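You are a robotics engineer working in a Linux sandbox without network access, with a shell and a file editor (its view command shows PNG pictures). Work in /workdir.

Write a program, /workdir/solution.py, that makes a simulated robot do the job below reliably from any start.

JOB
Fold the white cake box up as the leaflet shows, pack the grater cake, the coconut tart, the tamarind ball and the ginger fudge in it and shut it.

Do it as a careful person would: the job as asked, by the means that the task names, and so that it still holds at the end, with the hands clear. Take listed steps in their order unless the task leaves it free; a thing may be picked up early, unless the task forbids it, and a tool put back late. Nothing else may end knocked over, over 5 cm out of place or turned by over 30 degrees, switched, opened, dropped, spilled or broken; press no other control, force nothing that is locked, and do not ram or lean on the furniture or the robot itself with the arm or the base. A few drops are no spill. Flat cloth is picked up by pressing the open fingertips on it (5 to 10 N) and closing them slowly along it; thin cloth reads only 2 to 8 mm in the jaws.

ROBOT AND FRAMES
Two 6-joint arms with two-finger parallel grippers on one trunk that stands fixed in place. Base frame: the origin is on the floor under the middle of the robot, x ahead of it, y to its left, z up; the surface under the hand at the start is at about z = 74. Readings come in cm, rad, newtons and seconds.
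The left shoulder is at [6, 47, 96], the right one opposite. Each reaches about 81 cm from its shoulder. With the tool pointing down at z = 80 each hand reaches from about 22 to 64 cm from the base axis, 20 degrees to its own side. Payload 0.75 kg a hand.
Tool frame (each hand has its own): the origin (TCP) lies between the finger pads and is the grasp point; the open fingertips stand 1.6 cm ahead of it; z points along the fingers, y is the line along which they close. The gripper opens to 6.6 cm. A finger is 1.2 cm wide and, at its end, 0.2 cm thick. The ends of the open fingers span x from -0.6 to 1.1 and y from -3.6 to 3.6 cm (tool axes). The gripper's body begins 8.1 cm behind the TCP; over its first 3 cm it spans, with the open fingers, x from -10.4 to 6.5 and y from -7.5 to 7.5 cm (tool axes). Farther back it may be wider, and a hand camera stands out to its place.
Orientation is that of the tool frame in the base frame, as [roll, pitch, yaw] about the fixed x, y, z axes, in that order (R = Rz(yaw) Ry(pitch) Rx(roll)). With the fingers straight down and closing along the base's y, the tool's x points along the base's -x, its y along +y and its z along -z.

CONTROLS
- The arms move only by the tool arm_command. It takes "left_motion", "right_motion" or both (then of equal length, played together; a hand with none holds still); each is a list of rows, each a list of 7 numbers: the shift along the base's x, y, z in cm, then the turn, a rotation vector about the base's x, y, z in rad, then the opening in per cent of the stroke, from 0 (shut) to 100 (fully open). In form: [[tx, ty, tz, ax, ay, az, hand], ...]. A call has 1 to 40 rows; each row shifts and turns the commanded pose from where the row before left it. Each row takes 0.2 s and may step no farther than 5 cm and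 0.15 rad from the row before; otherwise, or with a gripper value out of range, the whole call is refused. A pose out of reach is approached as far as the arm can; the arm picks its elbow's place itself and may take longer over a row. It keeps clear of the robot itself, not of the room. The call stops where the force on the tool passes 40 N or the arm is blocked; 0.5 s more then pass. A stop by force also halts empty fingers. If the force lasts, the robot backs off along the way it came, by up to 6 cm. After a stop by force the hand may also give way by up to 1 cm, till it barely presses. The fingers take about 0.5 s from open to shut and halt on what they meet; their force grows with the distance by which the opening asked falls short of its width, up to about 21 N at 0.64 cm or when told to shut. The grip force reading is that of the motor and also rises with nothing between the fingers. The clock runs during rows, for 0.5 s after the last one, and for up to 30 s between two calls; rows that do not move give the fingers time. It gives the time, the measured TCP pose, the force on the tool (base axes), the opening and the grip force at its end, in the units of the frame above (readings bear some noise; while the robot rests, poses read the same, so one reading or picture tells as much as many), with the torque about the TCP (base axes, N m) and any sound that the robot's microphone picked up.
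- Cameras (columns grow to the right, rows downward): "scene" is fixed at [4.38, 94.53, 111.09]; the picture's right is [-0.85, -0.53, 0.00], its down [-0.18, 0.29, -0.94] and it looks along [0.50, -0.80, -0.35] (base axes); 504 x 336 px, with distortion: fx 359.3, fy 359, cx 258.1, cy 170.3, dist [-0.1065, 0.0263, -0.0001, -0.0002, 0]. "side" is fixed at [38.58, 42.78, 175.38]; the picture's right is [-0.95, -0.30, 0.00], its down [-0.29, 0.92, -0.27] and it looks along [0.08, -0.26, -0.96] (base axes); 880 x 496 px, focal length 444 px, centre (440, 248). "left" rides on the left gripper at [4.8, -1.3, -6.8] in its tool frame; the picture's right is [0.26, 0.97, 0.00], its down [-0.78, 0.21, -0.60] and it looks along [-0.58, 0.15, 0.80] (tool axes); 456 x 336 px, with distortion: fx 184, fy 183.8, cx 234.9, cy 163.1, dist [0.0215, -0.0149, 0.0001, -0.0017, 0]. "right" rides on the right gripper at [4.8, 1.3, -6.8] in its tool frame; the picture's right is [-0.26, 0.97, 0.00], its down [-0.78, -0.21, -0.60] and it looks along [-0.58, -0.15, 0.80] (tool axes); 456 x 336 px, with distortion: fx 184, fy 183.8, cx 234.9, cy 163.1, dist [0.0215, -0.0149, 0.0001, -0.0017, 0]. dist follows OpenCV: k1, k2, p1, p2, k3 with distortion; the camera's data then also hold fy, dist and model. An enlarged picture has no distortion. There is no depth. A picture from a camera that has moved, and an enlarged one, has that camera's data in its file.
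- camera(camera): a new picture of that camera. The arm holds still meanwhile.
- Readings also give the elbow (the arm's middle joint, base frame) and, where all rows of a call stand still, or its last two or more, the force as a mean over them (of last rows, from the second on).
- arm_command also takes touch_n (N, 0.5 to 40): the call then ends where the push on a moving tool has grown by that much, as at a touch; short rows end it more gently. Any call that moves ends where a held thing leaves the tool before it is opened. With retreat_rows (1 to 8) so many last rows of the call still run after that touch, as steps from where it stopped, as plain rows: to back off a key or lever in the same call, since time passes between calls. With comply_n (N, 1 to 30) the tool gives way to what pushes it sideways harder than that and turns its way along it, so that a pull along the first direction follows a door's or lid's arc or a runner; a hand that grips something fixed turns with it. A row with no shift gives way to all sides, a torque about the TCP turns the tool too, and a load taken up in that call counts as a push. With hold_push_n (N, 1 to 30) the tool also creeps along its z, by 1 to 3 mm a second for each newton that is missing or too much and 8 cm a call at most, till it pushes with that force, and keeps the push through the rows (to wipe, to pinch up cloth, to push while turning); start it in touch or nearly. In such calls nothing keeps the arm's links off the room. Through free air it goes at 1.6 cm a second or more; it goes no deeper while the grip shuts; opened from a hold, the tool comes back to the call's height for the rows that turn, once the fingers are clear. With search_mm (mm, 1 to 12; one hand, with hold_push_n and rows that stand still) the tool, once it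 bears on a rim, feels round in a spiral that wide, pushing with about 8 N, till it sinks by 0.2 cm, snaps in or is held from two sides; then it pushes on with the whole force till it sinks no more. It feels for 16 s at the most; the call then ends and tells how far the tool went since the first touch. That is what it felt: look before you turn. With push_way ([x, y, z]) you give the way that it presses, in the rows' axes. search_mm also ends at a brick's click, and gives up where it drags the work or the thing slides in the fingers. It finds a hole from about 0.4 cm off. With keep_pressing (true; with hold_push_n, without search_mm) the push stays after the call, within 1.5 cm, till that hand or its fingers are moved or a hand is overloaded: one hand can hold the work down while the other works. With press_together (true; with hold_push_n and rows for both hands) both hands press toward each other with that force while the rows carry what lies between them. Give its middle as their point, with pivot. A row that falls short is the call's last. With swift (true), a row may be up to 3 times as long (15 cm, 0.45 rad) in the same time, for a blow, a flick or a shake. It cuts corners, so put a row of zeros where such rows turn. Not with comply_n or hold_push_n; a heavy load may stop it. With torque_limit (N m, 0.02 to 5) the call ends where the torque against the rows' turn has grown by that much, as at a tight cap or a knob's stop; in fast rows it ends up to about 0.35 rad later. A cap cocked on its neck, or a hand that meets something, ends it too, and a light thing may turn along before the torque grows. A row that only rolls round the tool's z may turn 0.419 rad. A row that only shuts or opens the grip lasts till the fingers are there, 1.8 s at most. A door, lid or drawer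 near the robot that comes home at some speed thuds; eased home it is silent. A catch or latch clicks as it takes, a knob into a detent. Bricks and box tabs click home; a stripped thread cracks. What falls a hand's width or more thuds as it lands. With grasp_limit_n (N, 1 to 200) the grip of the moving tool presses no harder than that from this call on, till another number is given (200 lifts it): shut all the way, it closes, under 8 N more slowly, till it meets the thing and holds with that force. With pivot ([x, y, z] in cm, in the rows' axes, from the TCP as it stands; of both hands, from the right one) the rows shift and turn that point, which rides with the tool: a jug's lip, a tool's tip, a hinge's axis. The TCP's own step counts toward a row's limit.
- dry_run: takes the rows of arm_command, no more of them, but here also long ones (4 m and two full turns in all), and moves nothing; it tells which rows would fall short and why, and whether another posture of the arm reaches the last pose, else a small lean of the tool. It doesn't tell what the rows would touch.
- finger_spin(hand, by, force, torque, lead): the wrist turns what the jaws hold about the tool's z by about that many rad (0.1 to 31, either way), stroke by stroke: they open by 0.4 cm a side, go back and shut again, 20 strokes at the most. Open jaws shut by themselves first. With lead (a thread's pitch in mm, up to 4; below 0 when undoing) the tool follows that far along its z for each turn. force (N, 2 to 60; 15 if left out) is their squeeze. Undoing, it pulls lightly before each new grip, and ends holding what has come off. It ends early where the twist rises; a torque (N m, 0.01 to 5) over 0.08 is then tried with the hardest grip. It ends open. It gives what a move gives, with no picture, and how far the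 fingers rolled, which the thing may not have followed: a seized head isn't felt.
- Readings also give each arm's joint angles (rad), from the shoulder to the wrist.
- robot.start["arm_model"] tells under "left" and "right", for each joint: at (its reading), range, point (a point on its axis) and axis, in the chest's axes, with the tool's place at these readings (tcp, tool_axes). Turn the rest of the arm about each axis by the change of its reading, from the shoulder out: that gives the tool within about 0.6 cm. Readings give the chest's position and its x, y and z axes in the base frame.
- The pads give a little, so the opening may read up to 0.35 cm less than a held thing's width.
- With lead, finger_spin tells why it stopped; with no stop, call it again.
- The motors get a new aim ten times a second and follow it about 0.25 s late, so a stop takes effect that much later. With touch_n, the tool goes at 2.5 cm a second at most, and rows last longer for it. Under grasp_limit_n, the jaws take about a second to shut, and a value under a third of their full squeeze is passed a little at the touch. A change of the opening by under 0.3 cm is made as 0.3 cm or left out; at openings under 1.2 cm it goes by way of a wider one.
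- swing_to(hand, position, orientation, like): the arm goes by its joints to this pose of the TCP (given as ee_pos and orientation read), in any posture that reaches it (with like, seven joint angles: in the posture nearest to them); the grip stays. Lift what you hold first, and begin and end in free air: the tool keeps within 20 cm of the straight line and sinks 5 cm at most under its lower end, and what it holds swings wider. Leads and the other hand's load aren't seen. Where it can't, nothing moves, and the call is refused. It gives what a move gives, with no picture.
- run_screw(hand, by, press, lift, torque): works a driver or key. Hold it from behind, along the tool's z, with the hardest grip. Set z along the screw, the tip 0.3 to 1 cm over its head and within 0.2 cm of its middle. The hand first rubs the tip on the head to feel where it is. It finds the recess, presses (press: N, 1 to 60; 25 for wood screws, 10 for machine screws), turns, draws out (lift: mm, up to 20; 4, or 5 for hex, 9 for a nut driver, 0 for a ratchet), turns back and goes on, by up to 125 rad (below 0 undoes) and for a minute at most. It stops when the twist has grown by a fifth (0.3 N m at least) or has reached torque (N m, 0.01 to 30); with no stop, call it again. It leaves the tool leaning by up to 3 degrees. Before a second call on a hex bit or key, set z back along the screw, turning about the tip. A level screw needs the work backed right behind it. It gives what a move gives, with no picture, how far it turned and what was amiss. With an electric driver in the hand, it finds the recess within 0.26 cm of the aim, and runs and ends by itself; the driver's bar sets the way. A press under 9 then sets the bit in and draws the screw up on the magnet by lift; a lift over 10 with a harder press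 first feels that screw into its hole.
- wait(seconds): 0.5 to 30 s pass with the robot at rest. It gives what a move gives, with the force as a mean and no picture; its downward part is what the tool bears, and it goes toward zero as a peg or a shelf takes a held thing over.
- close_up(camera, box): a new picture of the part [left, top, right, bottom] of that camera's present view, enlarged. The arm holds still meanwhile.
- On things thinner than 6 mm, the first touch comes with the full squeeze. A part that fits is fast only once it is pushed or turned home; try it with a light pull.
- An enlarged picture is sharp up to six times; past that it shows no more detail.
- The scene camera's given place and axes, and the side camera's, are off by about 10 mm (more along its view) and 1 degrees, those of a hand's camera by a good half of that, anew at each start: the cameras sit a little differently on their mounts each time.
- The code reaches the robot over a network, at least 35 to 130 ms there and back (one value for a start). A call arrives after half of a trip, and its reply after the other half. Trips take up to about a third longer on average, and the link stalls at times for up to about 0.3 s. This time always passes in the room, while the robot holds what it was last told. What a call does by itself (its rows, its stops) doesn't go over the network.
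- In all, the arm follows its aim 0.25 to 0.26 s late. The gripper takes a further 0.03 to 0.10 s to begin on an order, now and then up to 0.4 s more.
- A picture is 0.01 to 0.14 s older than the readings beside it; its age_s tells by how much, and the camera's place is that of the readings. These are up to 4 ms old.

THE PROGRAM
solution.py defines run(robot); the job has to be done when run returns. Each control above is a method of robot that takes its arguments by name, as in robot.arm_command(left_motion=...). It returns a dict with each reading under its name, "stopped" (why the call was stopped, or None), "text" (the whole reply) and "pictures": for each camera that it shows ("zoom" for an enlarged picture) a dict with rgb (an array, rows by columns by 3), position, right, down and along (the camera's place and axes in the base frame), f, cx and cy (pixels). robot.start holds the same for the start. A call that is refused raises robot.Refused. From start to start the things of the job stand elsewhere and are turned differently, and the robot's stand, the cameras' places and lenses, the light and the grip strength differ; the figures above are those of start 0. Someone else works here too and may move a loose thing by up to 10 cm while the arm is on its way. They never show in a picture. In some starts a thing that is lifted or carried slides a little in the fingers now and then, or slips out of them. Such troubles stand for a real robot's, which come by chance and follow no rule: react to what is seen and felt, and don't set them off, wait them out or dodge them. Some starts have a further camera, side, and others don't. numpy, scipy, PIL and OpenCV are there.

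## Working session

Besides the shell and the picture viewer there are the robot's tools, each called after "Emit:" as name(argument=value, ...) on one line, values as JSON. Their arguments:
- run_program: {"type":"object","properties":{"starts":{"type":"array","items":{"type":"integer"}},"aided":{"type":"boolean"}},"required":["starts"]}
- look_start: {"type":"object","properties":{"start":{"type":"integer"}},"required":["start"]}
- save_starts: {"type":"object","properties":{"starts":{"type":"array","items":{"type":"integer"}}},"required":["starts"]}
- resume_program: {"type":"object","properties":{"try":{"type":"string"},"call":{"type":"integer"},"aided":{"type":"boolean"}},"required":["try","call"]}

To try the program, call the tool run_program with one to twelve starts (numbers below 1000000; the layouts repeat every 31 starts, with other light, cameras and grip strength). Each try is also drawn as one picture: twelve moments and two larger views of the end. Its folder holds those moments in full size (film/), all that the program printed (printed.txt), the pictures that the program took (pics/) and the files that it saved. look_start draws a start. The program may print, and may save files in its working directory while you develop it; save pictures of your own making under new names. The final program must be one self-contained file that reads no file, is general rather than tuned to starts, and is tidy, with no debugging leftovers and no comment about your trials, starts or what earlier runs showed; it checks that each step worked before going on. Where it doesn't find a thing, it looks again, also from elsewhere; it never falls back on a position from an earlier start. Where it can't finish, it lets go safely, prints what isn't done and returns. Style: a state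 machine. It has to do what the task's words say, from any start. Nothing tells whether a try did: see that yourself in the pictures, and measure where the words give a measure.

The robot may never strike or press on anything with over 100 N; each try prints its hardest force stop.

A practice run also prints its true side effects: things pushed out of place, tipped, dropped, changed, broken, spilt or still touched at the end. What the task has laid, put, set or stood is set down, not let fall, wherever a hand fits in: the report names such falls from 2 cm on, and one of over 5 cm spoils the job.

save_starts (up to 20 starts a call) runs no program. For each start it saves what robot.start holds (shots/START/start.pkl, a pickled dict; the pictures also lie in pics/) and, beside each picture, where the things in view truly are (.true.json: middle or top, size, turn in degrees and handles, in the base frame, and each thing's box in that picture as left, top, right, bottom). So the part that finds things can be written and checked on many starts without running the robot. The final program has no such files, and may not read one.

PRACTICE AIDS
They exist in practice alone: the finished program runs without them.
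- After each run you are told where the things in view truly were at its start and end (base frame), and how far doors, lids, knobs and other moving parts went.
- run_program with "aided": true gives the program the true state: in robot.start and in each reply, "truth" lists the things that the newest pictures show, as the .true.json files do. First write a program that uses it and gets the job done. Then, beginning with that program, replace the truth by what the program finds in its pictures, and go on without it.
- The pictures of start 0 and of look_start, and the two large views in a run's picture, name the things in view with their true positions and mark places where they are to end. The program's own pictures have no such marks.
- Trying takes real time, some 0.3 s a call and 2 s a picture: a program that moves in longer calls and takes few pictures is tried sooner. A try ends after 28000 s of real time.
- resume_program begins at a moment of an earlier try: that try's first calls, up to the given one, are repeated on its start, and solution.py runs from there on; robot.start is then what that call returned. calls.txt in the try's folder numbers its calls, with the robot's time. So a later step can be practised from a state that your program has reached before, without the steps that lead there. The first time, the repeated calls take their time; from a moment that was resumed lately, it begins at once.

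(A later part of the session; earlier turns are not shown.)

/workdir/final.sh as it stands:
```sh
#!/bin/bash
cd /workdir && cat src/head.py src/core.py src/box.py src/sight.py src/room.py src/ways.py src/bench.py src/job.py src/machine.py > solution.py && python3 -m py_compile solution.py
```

```bash
cd /workdir; cat src/machine.py; cat src/bench.py
```

```text
# ---------------------------------------------------------------- the state machine

class Machine(Job):
    """decide() names the state that serves the first goal not yet met; a setback leads to recover() and a new decision."""
    PATIENCE = {'place_blank': 26, 'carry': 16, 'move_tray': 8, 'take_front': 8, 'lift_lid': 8}
    STIRRED = {'lift_lid': [{'lid': (10, 10)}], 'take_front': [{'lid': (12, 8), 'inner wall': (10, 10)}],
               'soften_back': [{'lid': (8, 8), 'back wall': (6, 8)}], 'lift_front': FRONTS, 'roll_front': FRONTS, 'seat_front': FRONTS,
               'raise_back': LIDS + [{'lid': (8, 8), 'back wall': (6, 8)}], 'shut': LIDS}

    # ------------------------------------------------------------ where things should stand

    def stand(self, phase):
        """Where the box is within reach of both hands for a phase of the work."""
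        edge, shoulder = self.room.corner[0], self.right.kin.shoulder

        def at_reach(x, reach, yaw, shift=0):
            return self.box.stood(x, shoulder[1] + np.sqrt(reach ** 2 - (x - shoulder[0]) ** 2) + shift, yaw)
        if phase == 'flat':
            return self.box.stood(max(np.clip(self.room.leaflet_at(22) - 18.5, 39.5, 42.5), edge + 9.5), 22.5, 8)
        if phase in ('front', *FRONT_EARS):
            x = max(39, edge + 9)
            return self.box.stood(x, 24.5 if phase == 'right front ear' and x > 41.5 else 20, -12)
        if phase == 'packing':
            return at_reach(max(35, edge + 6), 62.3, -15)
        if phase == 'shutting':
            track = np.linspace(self.tray[0], (self.home or self.tray)[0], 4)
            stands = [at_reach(max(36, edge + inside), 65.5, -12, shift) for inside in (10, 8, 6) for shift in range(14)]
            return next((box for box in stands if all(self.gap([box], place, self.tray[1]) > .5 for place in track)), stands[-1])
        x, lid = max(37.5, edge + 6), min(40.5, self.room.leaflet_at(35) - 19) if phase == 'right lid wing' else 45
        return at_reach(x, 65.5, -np.degrees(np.arcsin((lid - x) / 24)))

    @staticmethod
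    def gap(boxes, place, yaw, front=8.8):
        """How far a tray at a place is from boxes that reach so far to the front."""
        points = np.array([box.at(x, y) for box in boxes for x in np.linspace(-8.3, 8.3, 5) for y in np.linspace(-front, 8, 6)])
        return (np.abs((points - place) @ yawed(yaw)) - TRAY / 2)[:, :2].max(1).min()

    def tray_goal(self):
        """The nearest place at which the tray is on the table, within reach and out of the way."""
        here, yaw = self.tray
        flat, packing = [self.stand('flat'), self.stand('front')], [self.stand('packing')]

        def cost(place):
            gap = min(self.gap(flat, place, yaw, 20), self.gap(packing, place, yaw))
            reach = np.linalg.norm((place - self.right.kin.shoulder)[:2])
            return max(0, 2 - gap) + max(0, reach - 60) + 2 * max(0, 8 - self.room.inside(place)) + .1 * np.linalg.norm(place - here)
        best = min((np.array([x, y, TABLE]) for x in range(42, 62, 2) for y in np.arange(-24, 0, 1.5)), key=cost)
        return best if cost(here) > cost(best) + 1 else None

    def draws(self, box, goal):
        """Worthwhile draws (spot, whereto): an end straight to its place, or a swing of a blank that lies far askew."""
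        def possible(spot, to):
            way = np.array([box.at(*spot), to])
            reach = np.linalg.norm((way - self.left.kin.shoulder)[:, :2], axis=1)
            return self.room.inside(way) > 0 and 23 < reach.min() and reach.max() < 72 and self.room.off_leaflet(way) > 4
        ends, ears = [(0, -16.5), (0, 31.8)], list(product((-10.6, 10.6), (-11.3, 11.1)))
        direct = [(spot, goal.at(*spot)) for spot in ends]
        if abs(wrapped(goal.yaw - box.yaw)) < 45 and all(possible(*draw) for draw in direct):
            return [(spot, to) for spot, to in direct if np.linalg.norm(to - box.at(*spot)) > 1.5] or direct
        swings = ((spot, box.at(*spot) + np.r_[polar(heading, length), 0])
                  for spot, heading, length in product(ends + ears, range(0, 360, 30), (7, 16)))
        return [(spot, to) for spot, to in swings if possible(spot, to) and np.linalg.norm((to - self.left.kin.shoulder)[:2]) < 63]

    def next_draw(self):
        """The first of the three draws that bring the flat blank nearest to its stand, past all that is in the way."""
        goal = self.stand('flat')

        def cramp(box):
            rim = box.origin + RIM @ box.axes[:, :2].T
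            return max(0, 2.5 - self.room.off_leaflet(rim), 15 - rim[:, 0].min(), 8 - self.room.inside(box.at(*MIDDLE_OF_BLANK)),
                       13 - np.linalg.norm(rim - self.tray[0], axis=1).min())

        def cost(box):
            off = min(.5 * np.linalg.norm(box.origin - goal.origin), 6) + .4 * abs(wrapped(box.yaw - goal.yaw))
            return off + 4 * max(0, cramp(box) - allowed)
        allowed = cramp(goal) + .4 * max(0, self.tries['place_blank'] - 10)
        plans = [(0, self.box, None)]
        for _ in range(3):
            ahead = [(spent, box.drawn(*draw), first or draw) for spent, box, first in plans for draw in self.draws(box, goal)]
            costed = [(.6 * spent + cost(box), box, first) for spent, box, first in ahead]
            plans = sorted(costed, key=lambda plan: plan[0])[:14] or plans
        if not plans[0][2]:
            raise Setback('the blank is out of reach')
        return plans[0][2]

    def place_blank(self):
        self.draw_blank(*self.next_draw())

    def astray(self, phase, cm, degrees):
        goal = self.stand(phase)
        return np.linalg.norm(goal.origin - self.box.origin) > cm or abs(wrapped(goal.yaw - self.box.yaw)) > degrees

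    tray_astray = property(lambda self: self.home and np.linalg.norm(self.tray[0] - self.home[0]) > 2)

    def unfolded(self, names, good, enough):
        """The first of some panels that has not yet stood well; after two tries, less will do."""
        for name in names:
            if self.box.folds[name] >= (good if self.tries[name] < 2 else enough):
                self.done.add(name)
        return next((name for name in names if name not in self.done), None)

    # ------------------------------------------------------------ deciding

    def decide(self):
        for stage in (self.get_ready, self.fold_sides, self.fold_front, self.fold_lid, self.fill, self.finish):
            step = stage()
            if step:
                return step

    def get_ready(self):
        if 'found' not in self.done:
            return self.find_blank,
        if self.lost:
            return self.find_again,
        if 'left learnt' not in self.done:
            return self.learn_left,
        if not self.tray:
            return self.survey,
        if 'tray placed' not in self.done:
            goal = self.tray_goal()
            if goal is not None and self.tries['move_tray'] < 3:
                return self.move_tray, goal
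            self.done.add('tray placed')

    def fold_sides(self):
        side, ear = self.unfolded(SIDES, 85.5, 83), self.unfolded(BACK_EARS, 83, 76)
        if not side and not ear and 'back softened' in self.done:
            return self.holding_front and (self.release_front,)
        if self.holding_front:
            return (self.raise_side, side) if side else (self.turn_ear, ear) if ear else (self.soften_back,)
        if self.astray('flat', 2.2, 6):
            return self.place_blank,
        if 'right learnt' not in self.done:
            return self.learn_right,
        return (self.lift_lid,) if self.box.folds['lid'] < 9 else (self.take_front,)

    def fold_front(self):
        if 'front seated' in self.done:
            return None
        if self.rolled:
            return self.seat_front,
        ear = self.unfolded(FRONT_EARS, 83, 76)
        if self.astray(ear or 'front', 3.5, 10):
            return self.carry, self.stand(ear or 'front')
        if ear:
            return self.turn_front_ear, ear
        return (self.lift_front,) if self.box.folds['front wall'] < 30 else (self.roll_front,)

    def fold_lid(self):
        wing, flap = self.unfolded(WINGS, 90, 87), self.unfolded(['lid flap'], 45, 40)
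        if wing:
            outward = (self.box.at(0, 24) - self.stand(wing).at(0, 24))[0] * (1 if wing == 'right lid wing' else -1)
            if self.astray(wing, 2.5, 12) or outward > 1.2:
                return self.carry, self.stand(wing)
            return self.raise_wing, wing
        if flap or 'back raised' not in self.done:
            if self.astray('left lid wing', 3.5, 15):
                return self.carry, self.stand('left lid wing')
            return (self.raise_flap, flap) if flap else (self.raise_back,)

    def fill(self):
        if 'packed' in self.done:
            return None
        name = next((name for name in SPOTS if name not in self.done), None)
        if not name:
            return self.check_packing,
        if self.astray('packing', 1.5, 8):
            return self.carry, self.stand('packing')
        return (self.pack if name in self.sweets else self.seek), name

    def finish(self):
        if self.box.closure < CLOSED and self.tries['shut'] < 6:
            return (self.carry, self.stand('shutting')) if self.astray('shutting', 2, 8) else (self.shut,)
        if self.tray_astray:
            return self.move_tray, self.home[0]

    # ------------------------------------------------------------ setbacks

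    def let_go_of_all(self):
        for hand in self.hands:
            if not (hand is self.right and self.holding_front):
                with suppress(Setback):
                    if self.box and hand.tip[2] < TABLE + self.headroom:
                        hand.let_go(min(max(hand.width + 1.5, 3), STROKE), 5)
                with suppress(Setback):
                    self.withdraw(hand)

    def recover(self, outcomes):
        """Let go, and see how things stand now."""
        self.let_go_of_all()
        self.lifted &= self.holding_front
        if self.box:
            self.expect(slide=1.5, turn=5, bend=3)
            try:
                self.look(self.left, outcomes=outcomes)
            except Setback:
                self.lost = outcomes

    def find_again(self):
        """Look for the box from elsewhere and all round its old place, with less trust in what was known of it."""
        self.grasp, self.lifted = None, False
        self.let_go_of_all()
        spot = self.box.at(*CHANCE.uniform(-6, 6, 2))
        self.watch(self.left, spot, 30, lambda pose, q: -pose[1][2, 2] + .2 * CHANCE.random())
        views, known = [self.photo(name) for name in ['left'] + [view.name for view in self.fixed]], self.box.level()
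        _, shift, turn = self.tracker.search(views, known, 30, 60, 2)
        for box in (known.stood(*(known.origin + shift)[:2], known.yaw + turn), known):
            self.expect(box, slide=3, turn=10, bend=6)
            if self.tracker.update(views, self.lost):
                self.look()
                self.lost = None
                return

    def step(self, state, *arguments):
        """Run one state; False if it has been tried too often."""
        names = [name for name in arguments if isinstance(name, str)]
        key = names[0] if names and state != self.seek else state.__name__
        self.tries[key] += 1
        if self.tries[key] > self.PATIENCE.get(key, 6):
            return False
        self.failed = self.failures[key]
        try:
            state(*arguments)
            self.failed.clear()
        except Setback as setback:
            self.failed[self.variant] += 1
            self.sweets = {name: sweet for name, sweet in self.sweets.items() if name not in names}
            print('%s: %s' % (' '.join([state.__name__] + names), setback))
            self.recover(self.STIRRED.get(state.__name__, [{name: (45, 35) for name in names if name in PANELS}]))
        return True

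    def run(self):
        step = self.decide()
        while step and self.step(*step):
            step = self.decide()
        self.grasp = None
        self.let_go_of_all()
        goals = {'the box is not folded': 'back raised' in self.done, 'the sweets are not all packed': 'packed' in self.done,
                 'the lid is not shut': 'packed' in self.done and self.box.closure >= CLOSED,
                 'the tray is not back in its place': not self.tray_astray}
        unmet = [text for text, met in goals.items() if not met]
        print('Gave up: %s.' % ', '.join(unmet) if unmet else 'The box is folded, packed and shut.')


def run(robot):
    Machine(robot).run()


# ---------------------------------------------------------------- looking and reaching

class Bench(Rig):
    """The robot with its eyes on the box, and the moves that many steps share."""
    GAZE = unit([-.36, 0, .93])

    def __init__(self, robot):
        super().__init__(robot)
        self.tracker = Tracker({hand.name: hand.kin for hand in self.hands})
        self.busy, self.lifted, self.settled = set(), False, {}
        self.variant, self.failed = None, Counter()
        self.first = [self.view(name, picture) for name, picture in robot.start['pictures'].items()]
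        self.fixed = [view for view in self.first if view.joints is None]

    box = property(lambda self: self.tracker.box)
    headroom = property(lambda self: max(self.box.corners()[:, 2].max() - TABLE + 4, 9))

    def view(self, name, picture):
        hand = next((hand for hand in self.hands if hand.name == name), None)
        return self.tracker.aim(View(name, picture, hand.joints, hand in self.busy) if hand else View(name, picture))

    def photo(self, name):
        return self.view(name, self.call('camera', camera=name)['pictures'][name])

    def close_ups(self, points):
        """Enlarged pictures from the fixed cameras of the space round some points."""
        views = []
        for view in self.fixed:
            pixels = self.tracker.aim(view).project(points[:, None] + np.r_[np.eye(3), -np.eye(3)] * 4).reshape(-1, 2)
            low, high = np.clip(pixels.min(0), 0, view.size - 40), np.clip(pixels.max(0), 40, view.size)
            reply = self.call('close_up', camera=view.name, box=[int(x) for x in (*low, *np.maximum(high, low + 40))])
            views.append(self.view(view.name, reply['pictures']['zoom']))
        return views

    def expect(self, box=None, folds=(), **doubts):
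        self.tracker.expect(box, lift=1.5 * self.lifted, folds={**self.settled, **dict(folds)}, **doubts)

    def look(self, *hands, outcomes=({},)):
        """Bring the estimate of the box up to date; by default every hand that is near it takes a picture."""
        self.expect()
        corners = np.concatenate([self.box.folded({name: folds[name][0] for name in folds}).corners() for folds in outcomes])
        hands = hands or [hand for hand in self.hands if np.linalg.norm(corners - hand.p, axis=1).min() < 25]
        views = self.close_ups(corners) + [self.photo(hand.name) for hand in hands]
        if not self.tracker.update(views, outcomes):
            raise Setback('the box is not where it was')
        return views

    def peer(self, **options):
        """A look past hands that may hide the box; if they do, the expectation stands."""
        with suppress(Setback):
            self.look(**options)

    def viewpoints(self, hand, target, distance):
        """Poses, with their joints, from which a hand's camera looks at a target."""
        other = self.right if hand is self.left else self.left
        for lean, heading, roll in product((5, 22, 40), range(0, 360, 40), range(0, 360, 40)):
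            R = yawed(heading) @ spin([0, -np.radians(lean), 0]) @ yawed(roll - heading) @ HANGING
            p = target - distance * R @ self.GAZE
            q = hand.kin.posture(p, R)
            apart = min(np.linalg.norm((p - k * R[:, 2] - other.p + k * other.R[:, 2])[:2]) for k in (0, 15))
            if hand.kin.margin(q, p, R) > .2 and abs(q[3]) < 1.4 and abs(q[5]) < 2.2 and p[2] > TABLE + 10 and apart > 20:
                yield (p, R, STROKE), q

    def watch(self, hand, target, distance, worth):
        """Fly to the viewpoint of a target that is worth most."""
        choices = list(self.viewpoints(hand, target, distance))
        if not choices:
            return False
        hand.fly(max(choices, key=lambda choice: worth(*choice))[0], self.headroom)
        return True

    def withdraw(self, hand):
        """Take a hand up and out of the other one's way."""
        self.busy.discard(hand)
        place = np.array([36., -18., 96.] if hand is self.right else [34., 36., 98.])
        place[2] = max(place[2], TABLE + self.headroom) if self.box else 100
        hand.fly((place, HANGING, STROKE), self.headroom if self.box else 26)

    def approach(self, hand, way, variants, look=None):
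        """Choose the best variant of way(box, ...), fly to its start, and lay it out anew on a look from there."""
        variants = {variant: cost + .1 * (self.failed[variant] > 1) for variant, cost in variants.items()}
        for _ in range(3):
            score, self.variant = hand.kin.best(partial(way, self.box), variants)
            if score < -.35:
                raise Setback('no way for the %s arm' % hand.name)
            start = way(self.box, *self.variant)[0]
            hand.fly(start, self.headroom)
            (look or self.look)()
            poses = way(self.box, *self.variant)
            if np.linalg.norm(poses[0][0] - start[0]) < 2.5:
                hand.reach(poses[0], .6)
                return poses, self.variant
        raise Setback('the box keeps moving')

    @staticmethod
    def presses(hand, spot, headings=(0, -40, 40, -80, 80), leans=(0, 10, 20, 28, 35, 42)):
        """Variants (heading, lean, flip) for pressing on a spot, leaning about the way from the shoulder."""
        d = spot - hand.kin.shoulder
        return {(np.degrees(np.arctan2(d[1], d[0])) + turn, lean, flip): lean * .002 + abs(turn) * .0003
                for turn in headings for lean in leans for flip in (False, True)}

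    def hold_down(self, hand, panel, x, y, force, variants=None):
        """Press on a panel with shut fingertips, and keep pressing."""
        def way(box, *variant):
            return press_way(box.at(x, y, CARD, panel), *variant)
        poses, _ = self.approach(hand, way, variants or self.presses(hand, self.box.at(x, y)))
        hand.reach(poses[1], .3)
        hand.press(force, 8 + int(4 * (poses[2][0][2] - TABLE - TIP)), keep_pressing=True)
        self.busy.add(hand)

    def lift_off(self, hand, height=9):
        self.busy.discard(hand)
        hand.shift(height * UP)

    @staticmethod
    def skim(hand, shift, rows):
        """Feel for the table with the lower fingertip, and run it lightly along it under an edge."""
        hand.press(3, 6)
        hand.push([(hand.p + shift, None, None, rows)], 1.5)

    def slide(self, hand, poses, force):
        """Set the fingertips on a flat thing and slide it over the table."""
        hand.reach(poses[1], .4)
        hand.press(force, 6)
        p, R = poses[2][:2]
        for _ in range(3):
            rest = np.linalg.norm((p - hand.p)[:2])
            if rest > .4:
                hand.push([(np.r_[p[:2], hand.p[2]], R, None, int(rest / 1.2) + 2)], force)
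        hand.shift(9 * UP)
```

```bash
cd /workdir; ./final.sh; cp solution.py /tmp/final_e.py; rm -rf /tmp/src_e2; cp -r src /tmp/src_e2; wc solution.py; grep -n "print(\|open(\|pickle\|truth" solution.py; python3 -m pyflakes solution.py 2>&1 | head
```

```text
  2032  12770 102651 solution.py
1780:                print('The %s was set down in the box, but shows neither there nor elsewhere.' % name)
2014:            print('%s: %s' % (' '.join([state.__name__] + names), setback))
2028:        print('Gave up: %s.' % ', '.join(unmet) if unmet else 'The box is folded, packed and shut.')
python3.13: No module named pyflakes
```

Emit:
run_program(starts=[4000,4002,4005,4009,4011,4013,4016,4018,4021,4024,4027,4029])

```text
start 4000: the program ran to its end; ended at 1161 s after 805 calls; force stops 0; side effects: none; picture: runs/232_start4000/film.png
truly, at the start (base frame, cm): white cake box middle [51.3, 27.0, 74.1], turned 15.0 degrees; grater cake middle [50.0, -5.6, 75.5], turned 148.0 degrees; white cake box inside top [51.2, 27.2, 74.3], turned 15.0 degrees; coconut tart middle [43.5, -0.9, 75.4], turned 144.0 degrees; tamarind ball middle [45.1, -12.4, 75.7], turned 144.0 degrees; ginger fudge middle [38.6, -7.7, 75.4], turned -136.0 degrees; cooling tray middle [44.3, -6.7, 74.6], turned 144.0 degrees; white cake box left side middle [41.0, 24.3, 74.1], turned to 0.0 degrees (shut 90.0, open 0.0); white cake box left front ear middle [44.0, 13.4, 74.1], turned to -0.0 degrees (shut 90.0, open 0.0); white cake box left back ear middle [38.1, 35.0, 74.1], turned to 0.0 degrees (shut 90.0, open 0.0); white cake box front wall middle [54.2, 16.3, 74.1], turned to -0.0 degrees (shut 90.0, open 0.0); white cake box back wall middle [48.4, 37.8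, 74.1], turned to -0.0 degrees (shut 90.0, open 0.0); white cake box wall top middle [54.9, 13.6, 74.1], turned to -0.0 degrees (shut 90.0, open 0.0); white cake box inner wall middle [55.6, 11.0, 74.1], turned to 0.0 degrees (shut 90.0, open 0.0); white cake box right side middle [61.5, 29.8, 74.1], turned to 0.0 degrees (shut 90.0, open 0.0); white cake box right front ear middle [64.4, 19.0, 74.1], turned to -0.0 degrees (shut 90.0, open 0.0)
truly, at the end (base frame, cm): white cake box middle [40.5, 18.5, 74.1], turned -11.0 degrees; white cake box inside top [40.6, 18.6, 74.3], turned -11.0 degrees; white cake box back wall middle [42.2, 27.1, 76.6], turned to 87.6 degrees (shut 90.0, open 0.0); cooling tray middle [44.4, -6.4, 74.6], turned 145.0 degrees; white cake box left lid wing middle [33.4, 20.3, 76.8], turned to 101.8 degrees (shut 90.0, open 0.0); white cake box lid middle [40.7, 19.2, 78.7], turned to 94.7 degrees (shut 90.0, open 0.0); white cake box left side middle [32.5, 20.1, 76.6], turned to 89.6 degrees (shut 90.0, open 0.0); white cake box right lid wing middle [47.8, 17.5, 76.8], turned to 101.3 degrees (shut 90.0, open 0.0); white cake box right side middle [48.5, 16.9, 76.6], turned to 89.7 degrees (shut 90.0, open 0.0); white cake box wall top middle [38.9, 10.3, 79.1], turned to 81.9 degrees (shut 90.0, open 0.0); white cake box lid flap middle [39.1, 11.1, 76.4], turned to 85.0 degrees (shut 90.0, open 0.0); white cake box inner wall middle [39.0, 10.6, 76.7], turned to 97.2 degrees (shut 90.0, open 0.0); white cake box front wall middle [38.8, 9.9, 76.6], turned to 89.5 degrees (shut 90.0, open 0.0)
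truly, parts that move: white cake box left side turns from 90 (shut) to 0 (open) degrees: 0 at the start, 0 to 153.6 on the way, 89.6 at the end; white cake box left front ear turns from 90 (shut) to 0 (open) degrees: -0 at the start, -47.3 to 158.3 on the way, 89.6 at the end; white cake box left back ear turns from 90 (shut) to 0 (open) degrees: 0 at the start, -47.8 to 155.5 on the way, 89.5 at the end; white cake box front wall turns from 90 (shut) to 0 (open) degrees: -0 at the start, -3.5 to 90.6 on the way, 89.5 at the end; white cake box back wall turns from 90 (shut) to 0 (open) degrees: -0 at the start, -2.7 to 90.5 on the way, 87.6 at the end; white cake box wall top turns from 90 (shut) to 0 (open) degrees: -0 at the start, -4.1 to 97.4 on the way, 81.9 at the end; white cake box inner wall turns from 90 (shut) to 0 (open) degrees: 0 at the start, -12.7 to 109.6 on the way, 97.2 at the end; white cake box right side turns from 90 (shut) to 0 (open) degrees: 0 at the start, 0 to 150 on the way, 89.7 at the end
The box is folded, packed and shut.

start 4002: the program ran to its end; ended at 1067 s after 680 calls; force stops 0; side effects: none; picture: runs/232_start4002/film.png
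truly, at the start (base frame, cm): white cake box middle [51.9, 30.7, 74.1], turned -27.0 degrees; grater cake middle [50.8, 1.3, 75.5], turned -138.0 degrees; white cake box inside top [52.0, 30.8, 74.3], turned -27.0 degrees; coconut tart middle [44.5, -3.6, 75.4], turned -142.0 degrees; tamarind ball middle [56.0, -5.3, 75.7], turned -142.0 degrees; ginger fudge middle [49.7, -10.2, 75.4], turned -62.0 degrees; white cake box left front ear middle [37.4, 25.5, 74.1], turned to -0.0 degrees (shut 90.0, open 0.0); white cake box left side middle [42.5, 35.5, 74.1], turned to 0.0 degrees (shut 90.0, open 0.0); white cake box front wall middle [46.8, 20.8, 74.1], turned to -0.0 degrees (shut 90.0, open 0.0); white cake box wall top middle [45.6, 18.3, 74.1], turned to -0.0 degrees (shut 90.0, open 0.0); white cake box inner wall middle [44.3, 15.8, 74.1], turned to 0.0 degrees (shut 90.0, open 0.0); white cake box left back ear middle [47.6, 45.3, 74.1], turned to 0.0 degrees (shut 90.0, open 0.0); white cake box right front ear middle [56.2, 15.8, 74.1], turned to -0.0 degrees (shut 90.0, open 0.0); white cake box back wall middle [57.0, 40.5, 74.1], turned to -0.0 degrees (shut 90.0, open 0.0); white cake box right side middle [61.4, 25.8, 74.1], turned to 0.0 degrees (shut 90.0, open 0.0); cooling tray middle [50.2, -4.5, 74.6], turned -142.0 degrees
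truly, at the end (base frame, cm): white cake box middle [41.1, 18.8, 74.1], turned -12.0 degrees; white cake box inside top [41.1, 19.0, 74.3], turned -12.0 degrees; white cake box back wall middle [42.9, 27.4, 76.6], turned to 87.6 degrees (shut 90.0, open 0.0); white cake box left lid wing middle [34.0, 20.7, 76.8], turned to 101.9 degrees (shut 90.0, open 0.0); white cake box lid middle [41.2, 19.5, 78.7], turned to 94.7 degrees (shut 90.0, open 0.0); white cake box left side middle [33.1, 20.5, 76.6], turned to 89.6 degrees (shut 90.0, open 0.0); cooling tray middle [50.2, -4.0, 74.6], turned -141.0 degrees; white cake box right lid wing middle [48.3, 17.7, 76.8], turned to 101.9 degrees (shut 90.0, open 0.0); white cake box wall top middle [39.3, 10.6, 79.1], turned to 88.6 degrees (shut 90.0, open 0.0); white cake box right side middle [49.1, 17.1, 76.6], turned to 89.7 degrees (shut 90.0, open 0.0); white cake box lid flap middle [39.5, 11.4, 76.4], turned to 85.0 degrees (shut 90.0, open 0.0); white cake box inner wall middle [39.4, 11.0, 76.7], turned to 90.6 degrees (shut 90.0, open 0.0); white cake box front wall middle [39.3, 10.3, 76.6], turned to 89.4 degrees (shut 90.0, open 0.0); cracked valve middle [37.0, -53.0, 75.0], turned -90.0 degrees
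truly, parts that move: white cake box left front ear turns from 90 (shut) to 0 (open) degrees: -0 at the start, -44.2 to 156.4 on the way, 89.6 at the end; white cake box left side turns from 90 (shut) to 0 (open) degrees: 0 at the start, 0 to 152.6 on the way, 89.6 at the end; white cake box front wall turns from 90 (shut) to 0 (open) degrees: -0 at the start, -3.8 to 90.8 on the way, 89.4 at the end; white cake box wall top turns from 90 (shut) to 0 (open) degrees: -0 at the start, -7.3 to 97.4 on the way, 88.6 at the end; white cake box inner wall turns from 90 (shut) to 0 (open) degrees: 0 at the start, -12.6 to 109.6 on the way, 90.6 at the end; white cake box left back ear turns from 90 (shut) to 0 (open) degrees: 0 at the start, -44.7 to 157.2 on the way, 89.5 at the end; white cake box right front ear turns from 90 (shut) to 0 (open) degrees: -0 at the start, -28.3 to 158.4 on the way, 89.6 at the end; white cake box back wall turns from 90 (shut) to 0 (open) degrees: -0 at the start, -2.8 to 90.5 on the way, 87.6 at the end
The box is folded, packed and shut.

start 4005: the program ran to its end; ended at 1033 s after 720 calls; force stops 0; side effects: none; picture: runs/232_start4005/film.png
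truly, at the start (base frame, cm): white cake box middle [40.2, 28.1, 74.1], turned 16.0 degrees; grater cake middle [50.7, -15.4, 75.5], turned 70.0 degrees; white cake box inside top [40.1, 28.2, 74.3], turned 16.0 degrees; coconut tart middle [54.0, -8.0, 75.4], turned 66.0 degrees; tamarind ball middle [43.1, -11.9, 75.7], turned 66.0 degrees; ginger fudge middle [46.3, -4.6, 75.4], turned 146.0 degrees; white cake box front wall middle [43.3, 17.4, 74.1], turned to -0.0 degrees (shut 90.0, open 0.0); white cake box left front ear middle [33.1, 14.3, 74.1], turned to -0.0 degrees (shut 90.0, open 0.0); white cake box wall top middle [44.0, 14.7, 74.1], turned to -0.0 degrees (shut 90.0, open 0.0); white cake box inner wall middle [44.8, 12.1, 74.1], turned to -0.0 degrees (shut 90.0, open 0.0); white cake box left side middle [30.0, 25.1, 74.1], turned to -0.0 degrees (shut 90.0, open 0.0); cooling tray middle [48.5, -10.0, 74.6], turned 66.0 degrees; white cake box right front ear middle [53.5, 20.2, 74.1], turned to -0.0 degrees (shut 90.0, open 0.0); white cake box right side middle [50.4, 31.0, 74.1], turned to -0.0 degrees (shut 90.0, open 0.0); white cake box back wall middle [37.1, 38.8, 74.1], turned to -0.0 degrees (shut 90.0, open 0.0); white cake box left back ear middle [26.9, 35.8, 74.1], turned to 0.0 degrees (shut 90.0, open 0.0)
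truly, at the end (base frame, cm): white cake box middle [40.5, 14.0, 74.1], turned -13.0 degrees; white cake box inside top [40.5, 14.1, 74.3], turned -13.0 degrees; white cake box left back ear middle [37.1, 23.3, 76.6], turned to 89.4 degrees (shut 90.0, open 0.0); cooling tray middle [47.9, -10.2, 74.6], turned 66.0 degrees; white cake box back wall middle [42.5, 22.5, 76.6], turned to 87.6 degrees (shut 90.0, open 0.0); white cake box left lid wing middle [33.5, 16.1, 76.8], turned to 101.7 degrees (shut 90.0, open 0.0); white cake box left side middle [32.5, 15.8, 76.6], turned to 89.6 degrees (shut 90.0, open 0.0); white cake box lid middle [40.6, 14.6, 78.7], turned to 94.7 degrees (shut 90.0, open 0.0); white cake box wall top middle [38.6, 5.8, 79.1], turned to 87.3 degrees (shut 90.0, open 0.0); white cake box front wall middle [38.5, 5.5, 76.6], turned to 89.4 degrees (shut 90.0, open 0.0); white cake box inner wall middle [38.7, 6.2, 76.7], turned to 91.8 degrees (shut 90.0, open 0.0); white cake box lid flap middle [38.8, 6.6, 76.4], turned to 85.0 degrees (shut 90.0, open 0.0); white cake box right lid wing middle [47.7, 12.7, 76.8], turned to 101.6 degrees (shut 90.0, open 0.0); white cake box right side middle [48.4, 12.1, 76.6], turned to 89.6 degrees (shut 90.0, open 0.0)
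truly, parts that move: white cake box front wall turns from 90 (shut) to 0 (open) degrees: -0 at the start, -5.3 to 91.1 on the way, 89.4 at the end; white cake box left front ear turns from 90 (shut) to 0 (open) degrees: -0 at the start, -26.3 to 159.3 on the way, 89.6 at the end; white cake box wall top turns from 90 (shut) to 0 (open) degrees: -0 at the start, -4.8 to 97.2 on the way, 87.3 at the end; white cake box inner wall turns from 90 (shut) to 0 (open) degrees: -0 at the start, -11.3 to 104.1 on the way, 91.8 at the end; white cake box left side turns from 90 (shut) to 0 (open) degrees: -0 at the start, -0 to 147.3 on the way, 89.6 at the end; white cake box right front ear turns from 90 (shut) to 0 (open) degrees: -0 at the start, -27.8 to 158.6 on the way, 89.6 at the end; white cake box right side turns from 90 (shut) to 0 (open) degrees: -0 at the start, -0 to 148.1 on the way, 89.6 at the end; white cake box back wall turns from 90 (shut) to 0 (open) degrees: -0 at the start, -2.8 to 90.5 on the way, 87.6 at the end
raise_side left side: the left hand did not get to its pose
The box is folded, packed and shut.

start 4009: the program ran to its end; ended at 1020 s after 683 calls; force stops 0; side effects: none; picture: runs/232_start4009/film.png
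truly, at the start (base frame, cm): white cake box middle [47.7, 29.3, 74.1], turned 35.0 degrees; grater cake middle [43.5, 1.4, 75.5], turned -133.0 degrees; white cake box inside top [47.6, 29.5, 74.3], turned 35.0 degrees; coconut tart middle [37.7, -4.1, 75.4], turned -137.0 degrees; tamarind ball middle [49.3, -4.7, 75.7], turned -137.0 degrees; ginger fudge middle [43.5, -10.2, 75.4], turned -57.0 degrees; cooling tray middle [43.5, -4.4, 74.6], turned -137.0 degrees; white cake box left side middle [39.0, 23.2, 74.1], turned to 0.0 degrees (shut 90.0, open 0.0); white cake box left back ear middle [32.7, 32.3, 74.1], turned to 0.0 degrees (shut 90.0, open 0.0); white cake box left front ear middle [45.5, 14.0, 74.1], turned to -0.0 degrees (shut 90.0, open 0.0); white cake box back wall middle [41.3, 38.4, 74.1], turned to -0.0 degrees (shut 90.0, open 0.0); white cake box front wall middle [54.1, 20.2, 74.1], turned to -0.0 degrees (shut 90.0, open 0.0); white cake box wall top middle [55.7, 18.0, 74.1], turned to -0.0 degrees (shut 90.0, open 0.0); white cake box inner wall middle [57.3, 15.7, 74.1], turned to 0.0 degrees (shut 90.0, open 0.0); white cake box left lid wing middle [27.2, 41.8, 74.1], turned to 0.0 degrees (shut 90.0, open 0.0); white cake box right side middle [56.4, 35.5, 74.1], turned to 0.0 degrees (shut 90.0, open 0.0)
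truly, at the end (base frame, cm): white cake box middle [36.5, 20.4, 74.1], turned -10.0 degrees; white cake box inside top [36.5, 20.5, 74.3], turned -10.0 degrees; white cake box back wall middle [38.1, 29.0, 76.6], turned to 87.6 degrees (shut 90.0, open 0.0); white cake box lid middle [36.6, 21.0, 78.7], turned to 94.7 degrees (shut 90.0, open 0.0); white cake box right back ear middle [43.3, 27.6, 76.6], turned to 89.4 degrees (shut 90.0, open 0.0); white cake box left lid wing middle [29.4, 22.1, 76.8], turned to 102.0 degrees (shut 90.0, open 0.0); white cake box left side middle [28.4, 21.8, 76.6], turned to 89.6 degrees (shut 90.0, open 0.0); cooling tray middle [43.4, -4.5, 74.6], turned -136.0 degrees; white cake box right lid wing middle [43.7, 19.5, 76.8], turned to 102.0 degrees (shut 90.0, open 0.0); white cake box right side middle [44.5, 18.9, 76.6], turned to 89.6 degrees (shut 90.0, open 0.0); white cake box wall top middle [35.0, 12.1, 79.1], turned to 88.1 degrees (shut 90.0, open 0.0); white cake box lid flap middle [35.1, 13.0, 76.4], turned to 85.0 degrees (shut 90.0, open 0.0); white cake box inner wall middle [35.0, 12.5, 76.7], turned to 91.1 degrees (shut 90.0, open 0.0); white cake box front wall middle [34.9, 11.8, 76.6], turned to 89.4 degrees (shut 90.0, open 0.0)
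truly, parts that move: white cake box left side turns from 90 (shut) to 0 (open) degrees: 0 at the start, 0 to 148.7 on the way, 89.6 at the end; white cake box left back ear turns from 90 (shut) to 0 (open) degrees: 0 at the start, -30 to 157.3 on the way, 89.4 at the end; white cake box left front ear turns from 90 (shut) to 0 (open) degrees: -0 at the start, -29.4 to 157.8 on the way, 89.6 at the end; white cake box back wall turns from 90 (shut) to 0 (open) degrees: -0 at the start, -2.7 to 90.5 on the way, 87.6 at the end; white cake box front wall turns from 90 (shut) to 0 (open) degrees: -0 at the start, -4.7 to 90.8 on the way, 89.4 at the end; white cake box wall top turns from 90 (shut) to 0 (open) degrees: -0 at the start, -6.6 to 97.7 on the way, 88.1 at the end; white cake box inner wall turns from 90 (shut) to 0 (open) degrees: 0 at the start, -8.9 to 109.8 on the way, 91.1 at the end; white cake box left lid wing turns from 90 (shut) to 0 (open) degrees: 0 at the start, 0 to 172 on the way, 102 at the end
The box is folded, packed and shut.

start 4011: the program ran to its end; ended at 1053 s after 714 calls; force stops 1, the hardest at 40 N; side effects: none; picture: runs/232_start4011/film.png
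truly, at the start (base frame, cm): white cake box middle [50.4, 23.8, 74.1], turned -4.0 degrees; grater cake middle [51.1, -2.7, 75.5], turned -165.0 degrees; white cake box inside top [50.4, 24.0, 74.3], turned -4.0 degrees; coconut tart middle [43.3, -4.3, 75.4], turned -169.0 degrees; tamarind ball middle [52.8, -10.9, 75.7], turned -169.0 degrees; ginger fudge middle [45.0, -12.5, 75.4], turned -89.0 degrees; white cake box left back ear middle [40.5, 35.5, 74.1], turned to 0.0 degrees (shut 90.0, open 0.0); white cake box back wall middle [51.1, 34.9, 74.1], turned to -0.0 degrees (shut 90.0, open 0.0); white cake box left side middle [39.8, 24.5, 74.1], turned to 0.0 degrees (shut 90.0, open 0.0); white cake box left lid wing middle [42.2, 46.4, 74.1], turned to 0.0 degrees (shut 90.0, open 0.0); white cake box lid middle [51.7, 45.5, 74.1], turned to 0.0 degrees (shut 90.0, open 0.0); white cake box right back ear middle [61.6, 34.2, 74.1], turned to 0.0 degrees (shut 90.0, open 0.0); white cake box right side middle [61.0, 23.1, 74.1], turned to 0.0 degrees (shut 90.0, open 0.0); white cake box front wall middle [49.7, 12.7, 74.1], turned to -0.0 degrees (shut 90.0, open 0.0); white cake box left front ear middle [39.1, 13.2, 74.1], turned to -0.0 degrees (shut 90.0, open 0.0); white cake box wall top middle [49.5, 9.9, 74.1], turned to -0.0 degrees (shut 90.0, open 0.0)
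truly, at the end (base frame, cm): white cake box middle [42.1, 14.1, 74.1], turned -12.0 degrees; white cake box inside top [42.1, 14.3, 74.3], turned -12.0 degrees; white cake box left back ear middle [38.5, 23.4, 76.6], turned to 89.4 degrees (shut 90.0, open 0.0); cooling tray middle [48.0, -7.6, 74.6], turned -169.0 degrees; white cake box back wall middle [43.9, 22.7, 76.6], turned to 87.6 degrees (shut 90.0, open 0.0); white cake box left lid wing middle [35.0, 16.0, 76.8], turned to 102.0 degrees (shut 90.0, open 0.0); white cake box wall top middle [40.4, 5.9, 79.1], turned to 86.8 degrees (shut 90.0, open 0.0); white cake box left side middle [34.1, 15.7, 76.6], turned to 89.7 degrees (shut 90.0, open 0.0); white cake box lid middle [42.3, 14.8, 78.7], turned to 94.7 degrees (shut 90.0, open 0.0); white cake box front wall middle [40.4, 5.6, 76.6], turned to 89.4 degrees (shut 90.0, open 0.0); white cake box inner wall middle [40.5, 6.3, 76.7], turned to 92.4 degrees (shut 90.0, open 0.0); white cake box lid flap middle [40.6, 6.7, 76.4], turned to 85.0 degrees (shut 90.0, open 0.0); white cake box right lid wing middle [49.4, 13.1, 76.8], turned to 102.0 degrees (shut 90.0, open 0.0); white cake box right side middle [50.1, 12.5, 76.6], turned to 89.9 degrees (shut 90.0, open 0.0)
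truly, parts that move: white cake box left back ear turns from 90 (shut) to 0 (open) degrees: 0 at the start, -27.8 to 156.7 on the way, 89.4 at the end; white cake box back wall turns from 90 (shut) to 0 (open) degrees: -0 at the start, -2.7 to 90.5 on the way, 87.6 at the end; white cake box left side turns from 90 (shut) to 0 (open) degrees: 0 at the start, 0 to 148.1 on the way, 89.7 at the end; white cake box left lid wing turns from 90 (shut) to 0 (open) degrees: 0 at the start, 0 to 172 on the way, 102 at the end; white cake box lid turns from 90 (shut) to 0 (open) degrees: 0 at the start, 0 to 94.7 on the way, 94.7 at the end; white cake box right back ear turns from 90 (shut) to 0 (open) degrees: 0 at the start, -38.8 to 157.6 on the way, 89.4 at the end; white cake box right side turns from 90 (shut) to 0 (open) degrees: 0 at the start, 0 to 151 on the way, 89.9 at the end; white cake box front wall turns from 90 (shut) to 0 (open) degrees: -0 at the start, -3.4 to 90.8 on the way, 89.4 at the end
raise_flap lid flap: stopped in row 8 (right hand): the force on the tool passed its limit at 40 N (the readings are from after the stop); the commanded pose is now the measured one
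The box is folded, packed and shut.

start 4013: the program ran to its end; ended at 1065 s after 719 calls; force stops 0; side effects: none; picture: runs/232_start4013/film.png
truly, at the start (base frame, cm): white cake box middle [55.5, 33.6, 74.1], turned 9.0 degrees; grater cake middle [49.6, -5.7, 75.5], turned -141.0 degrees; white cake box inside top [55.5, 33.7, 74.3], turned 9.0 degrees; coconut tart middle [43.1, -10.4, 75.4], turned -145.0 degrees; tamarind ball middle [54.4, -12.6, 75.7], turned -145.0 degrees; ginger fudge middle [47.9, -17.2, 75.4], turned -65.0 degrees; white cake box left front ear middle [46.8, 20.8, 74.1], turned to -0.0 degrees (shut 90.0, open 0.0); white cake box left side middle [45.0, 31.9, 74.1], turned to 0.0 degrees (shut 90.0, open 0.0); white cake box front wall middle [57.3, 22.6, 74.1], turned to -0.0 degrees (shut 90.0, open 0.0); white cake box wall top middle [57.7, 19.8, 74.1], turned to -0.0 degrees (shut 90.0, open 0.0); white cake box inner wall middle [58.2, 17.1, 74.1], turned to 0.0 degrees (shut 90.0, open 0.0); white cake box left back ear middle [43.3, 42.8, 74.1], turned to 0.0 degrees (shut 90.0, open 0.0); cooling tray middle [48.8, -11.5, 74.6], turned -145.0 degrees; white cake box back wall middle [53.8, 44.5, 74.1], turned to -0.0 degrees (shut 90.0, open 0.0); white cake box right front ear middle [67.8, 24.1, 74.1], turned to -0.0 degrees (shut 90.0, open 0.0); white cake box right side middle [66.0, 35.2, 74.1], turned to 0.0 degrees (shut 90.0, open 0.0)
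truly, at the end (base frame, cm): white cake box middle [41.1, 11.2, 74.1], turned -12.0 degrees; white cake box inside top [41.1, 11.4, 74.3], turned -12.0 degrees; cooling tray middle [48.5, -11.3, 74.6], turned -145.0 degrees; white cake box wall top middle [39.3, 3.1, 79.1], turned to 87.7 degrees (shut 90.0, open 0.0); white cake box back wall middle [43.0, 19.8, 76.6], turned to 87.6 degrees (shut 90.0, open 0.0); white cake box front wall middle [39.2, 2.7, 76.6], turned to 89.4 degrees (shut 90.0, open 0.0); white cake box inner wall middle [39.4, 3.4, 76.7], turned to 91.5 degrees (shut 90.0, open 0.0); white cake box right front ear middle [44.4, 2.0, 76.6], turned to 89.6 degrees (shut 90.0, open 0.0); white cake box lid flap middle [39.5, 3.9, 76.4], turned to 85.0 degrees (shut 90.0, open 0.0); white cake box left lid wing middle [34.0, 13.2, 76.8], turned to 101.9 degrees (shut 90.0, open 0.0); white cake box left side middle [33.1, 13.0, 76.6], turned to 89.6 degrees (shut 90.0, open 0.0); white cake box lid middle [41.2, 11.9, 78.7], turned to 94.7 degrees (shut 90.0, open 0.0); white cake box right side middle [49.1, 9.5, 76.6], turned to 89.7 degrees (shut 90.0, open 0.0); white cake box right lid wing middle [48.3, 10.1, 76.8], turned to 101.9 degrees (shut 90.0, open 0.0)
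truly, parts that move: white cake box left front ear turns from 90 (shut) to 0 (open) degrees: -0 at the start, -33 to 157.4 on the way, 89.6 at the end; white cake box left side turns from 90 (shut) to 0 (open) degrees: 0 at the start, 0 to 149.5 on the way, 89.6 at the end; white cake box front wall turns from 90 (shut) to 0 (open) degrees: -0 at the start, -7.1 to 90.9 on the way, 89.4 at the end; white cake box wall top turns from 90 (shut) to 0 (open) degrees: -0 at the start, -7.4 to 97.4 on the way, 87.7 at the end; white cake box inner wall turns from 90 (shut) to 0 (open) degrees: 0 at the start, -12.7 to 109.2 on the way, 91.5 at the end; white cake box left back ear turns from 90 (shut) to 0 (open) degrees: 0 at the start, -33.5 to 156.5 on the way, 89.4 at the end; white cake box back wall turns from 90 (shut) to 0 (open) degrees: -0 at the start, -2.8 to 90.5 on the way, 87.6 at the end; white cake box right front ear turns from 90 (shut) to 0 (open) degrees: -0 at the start, -27.8 to 161 on the way, 89.6 at the end
pack grater cake: the fingers came down on something
The box is folded, packed and shut.

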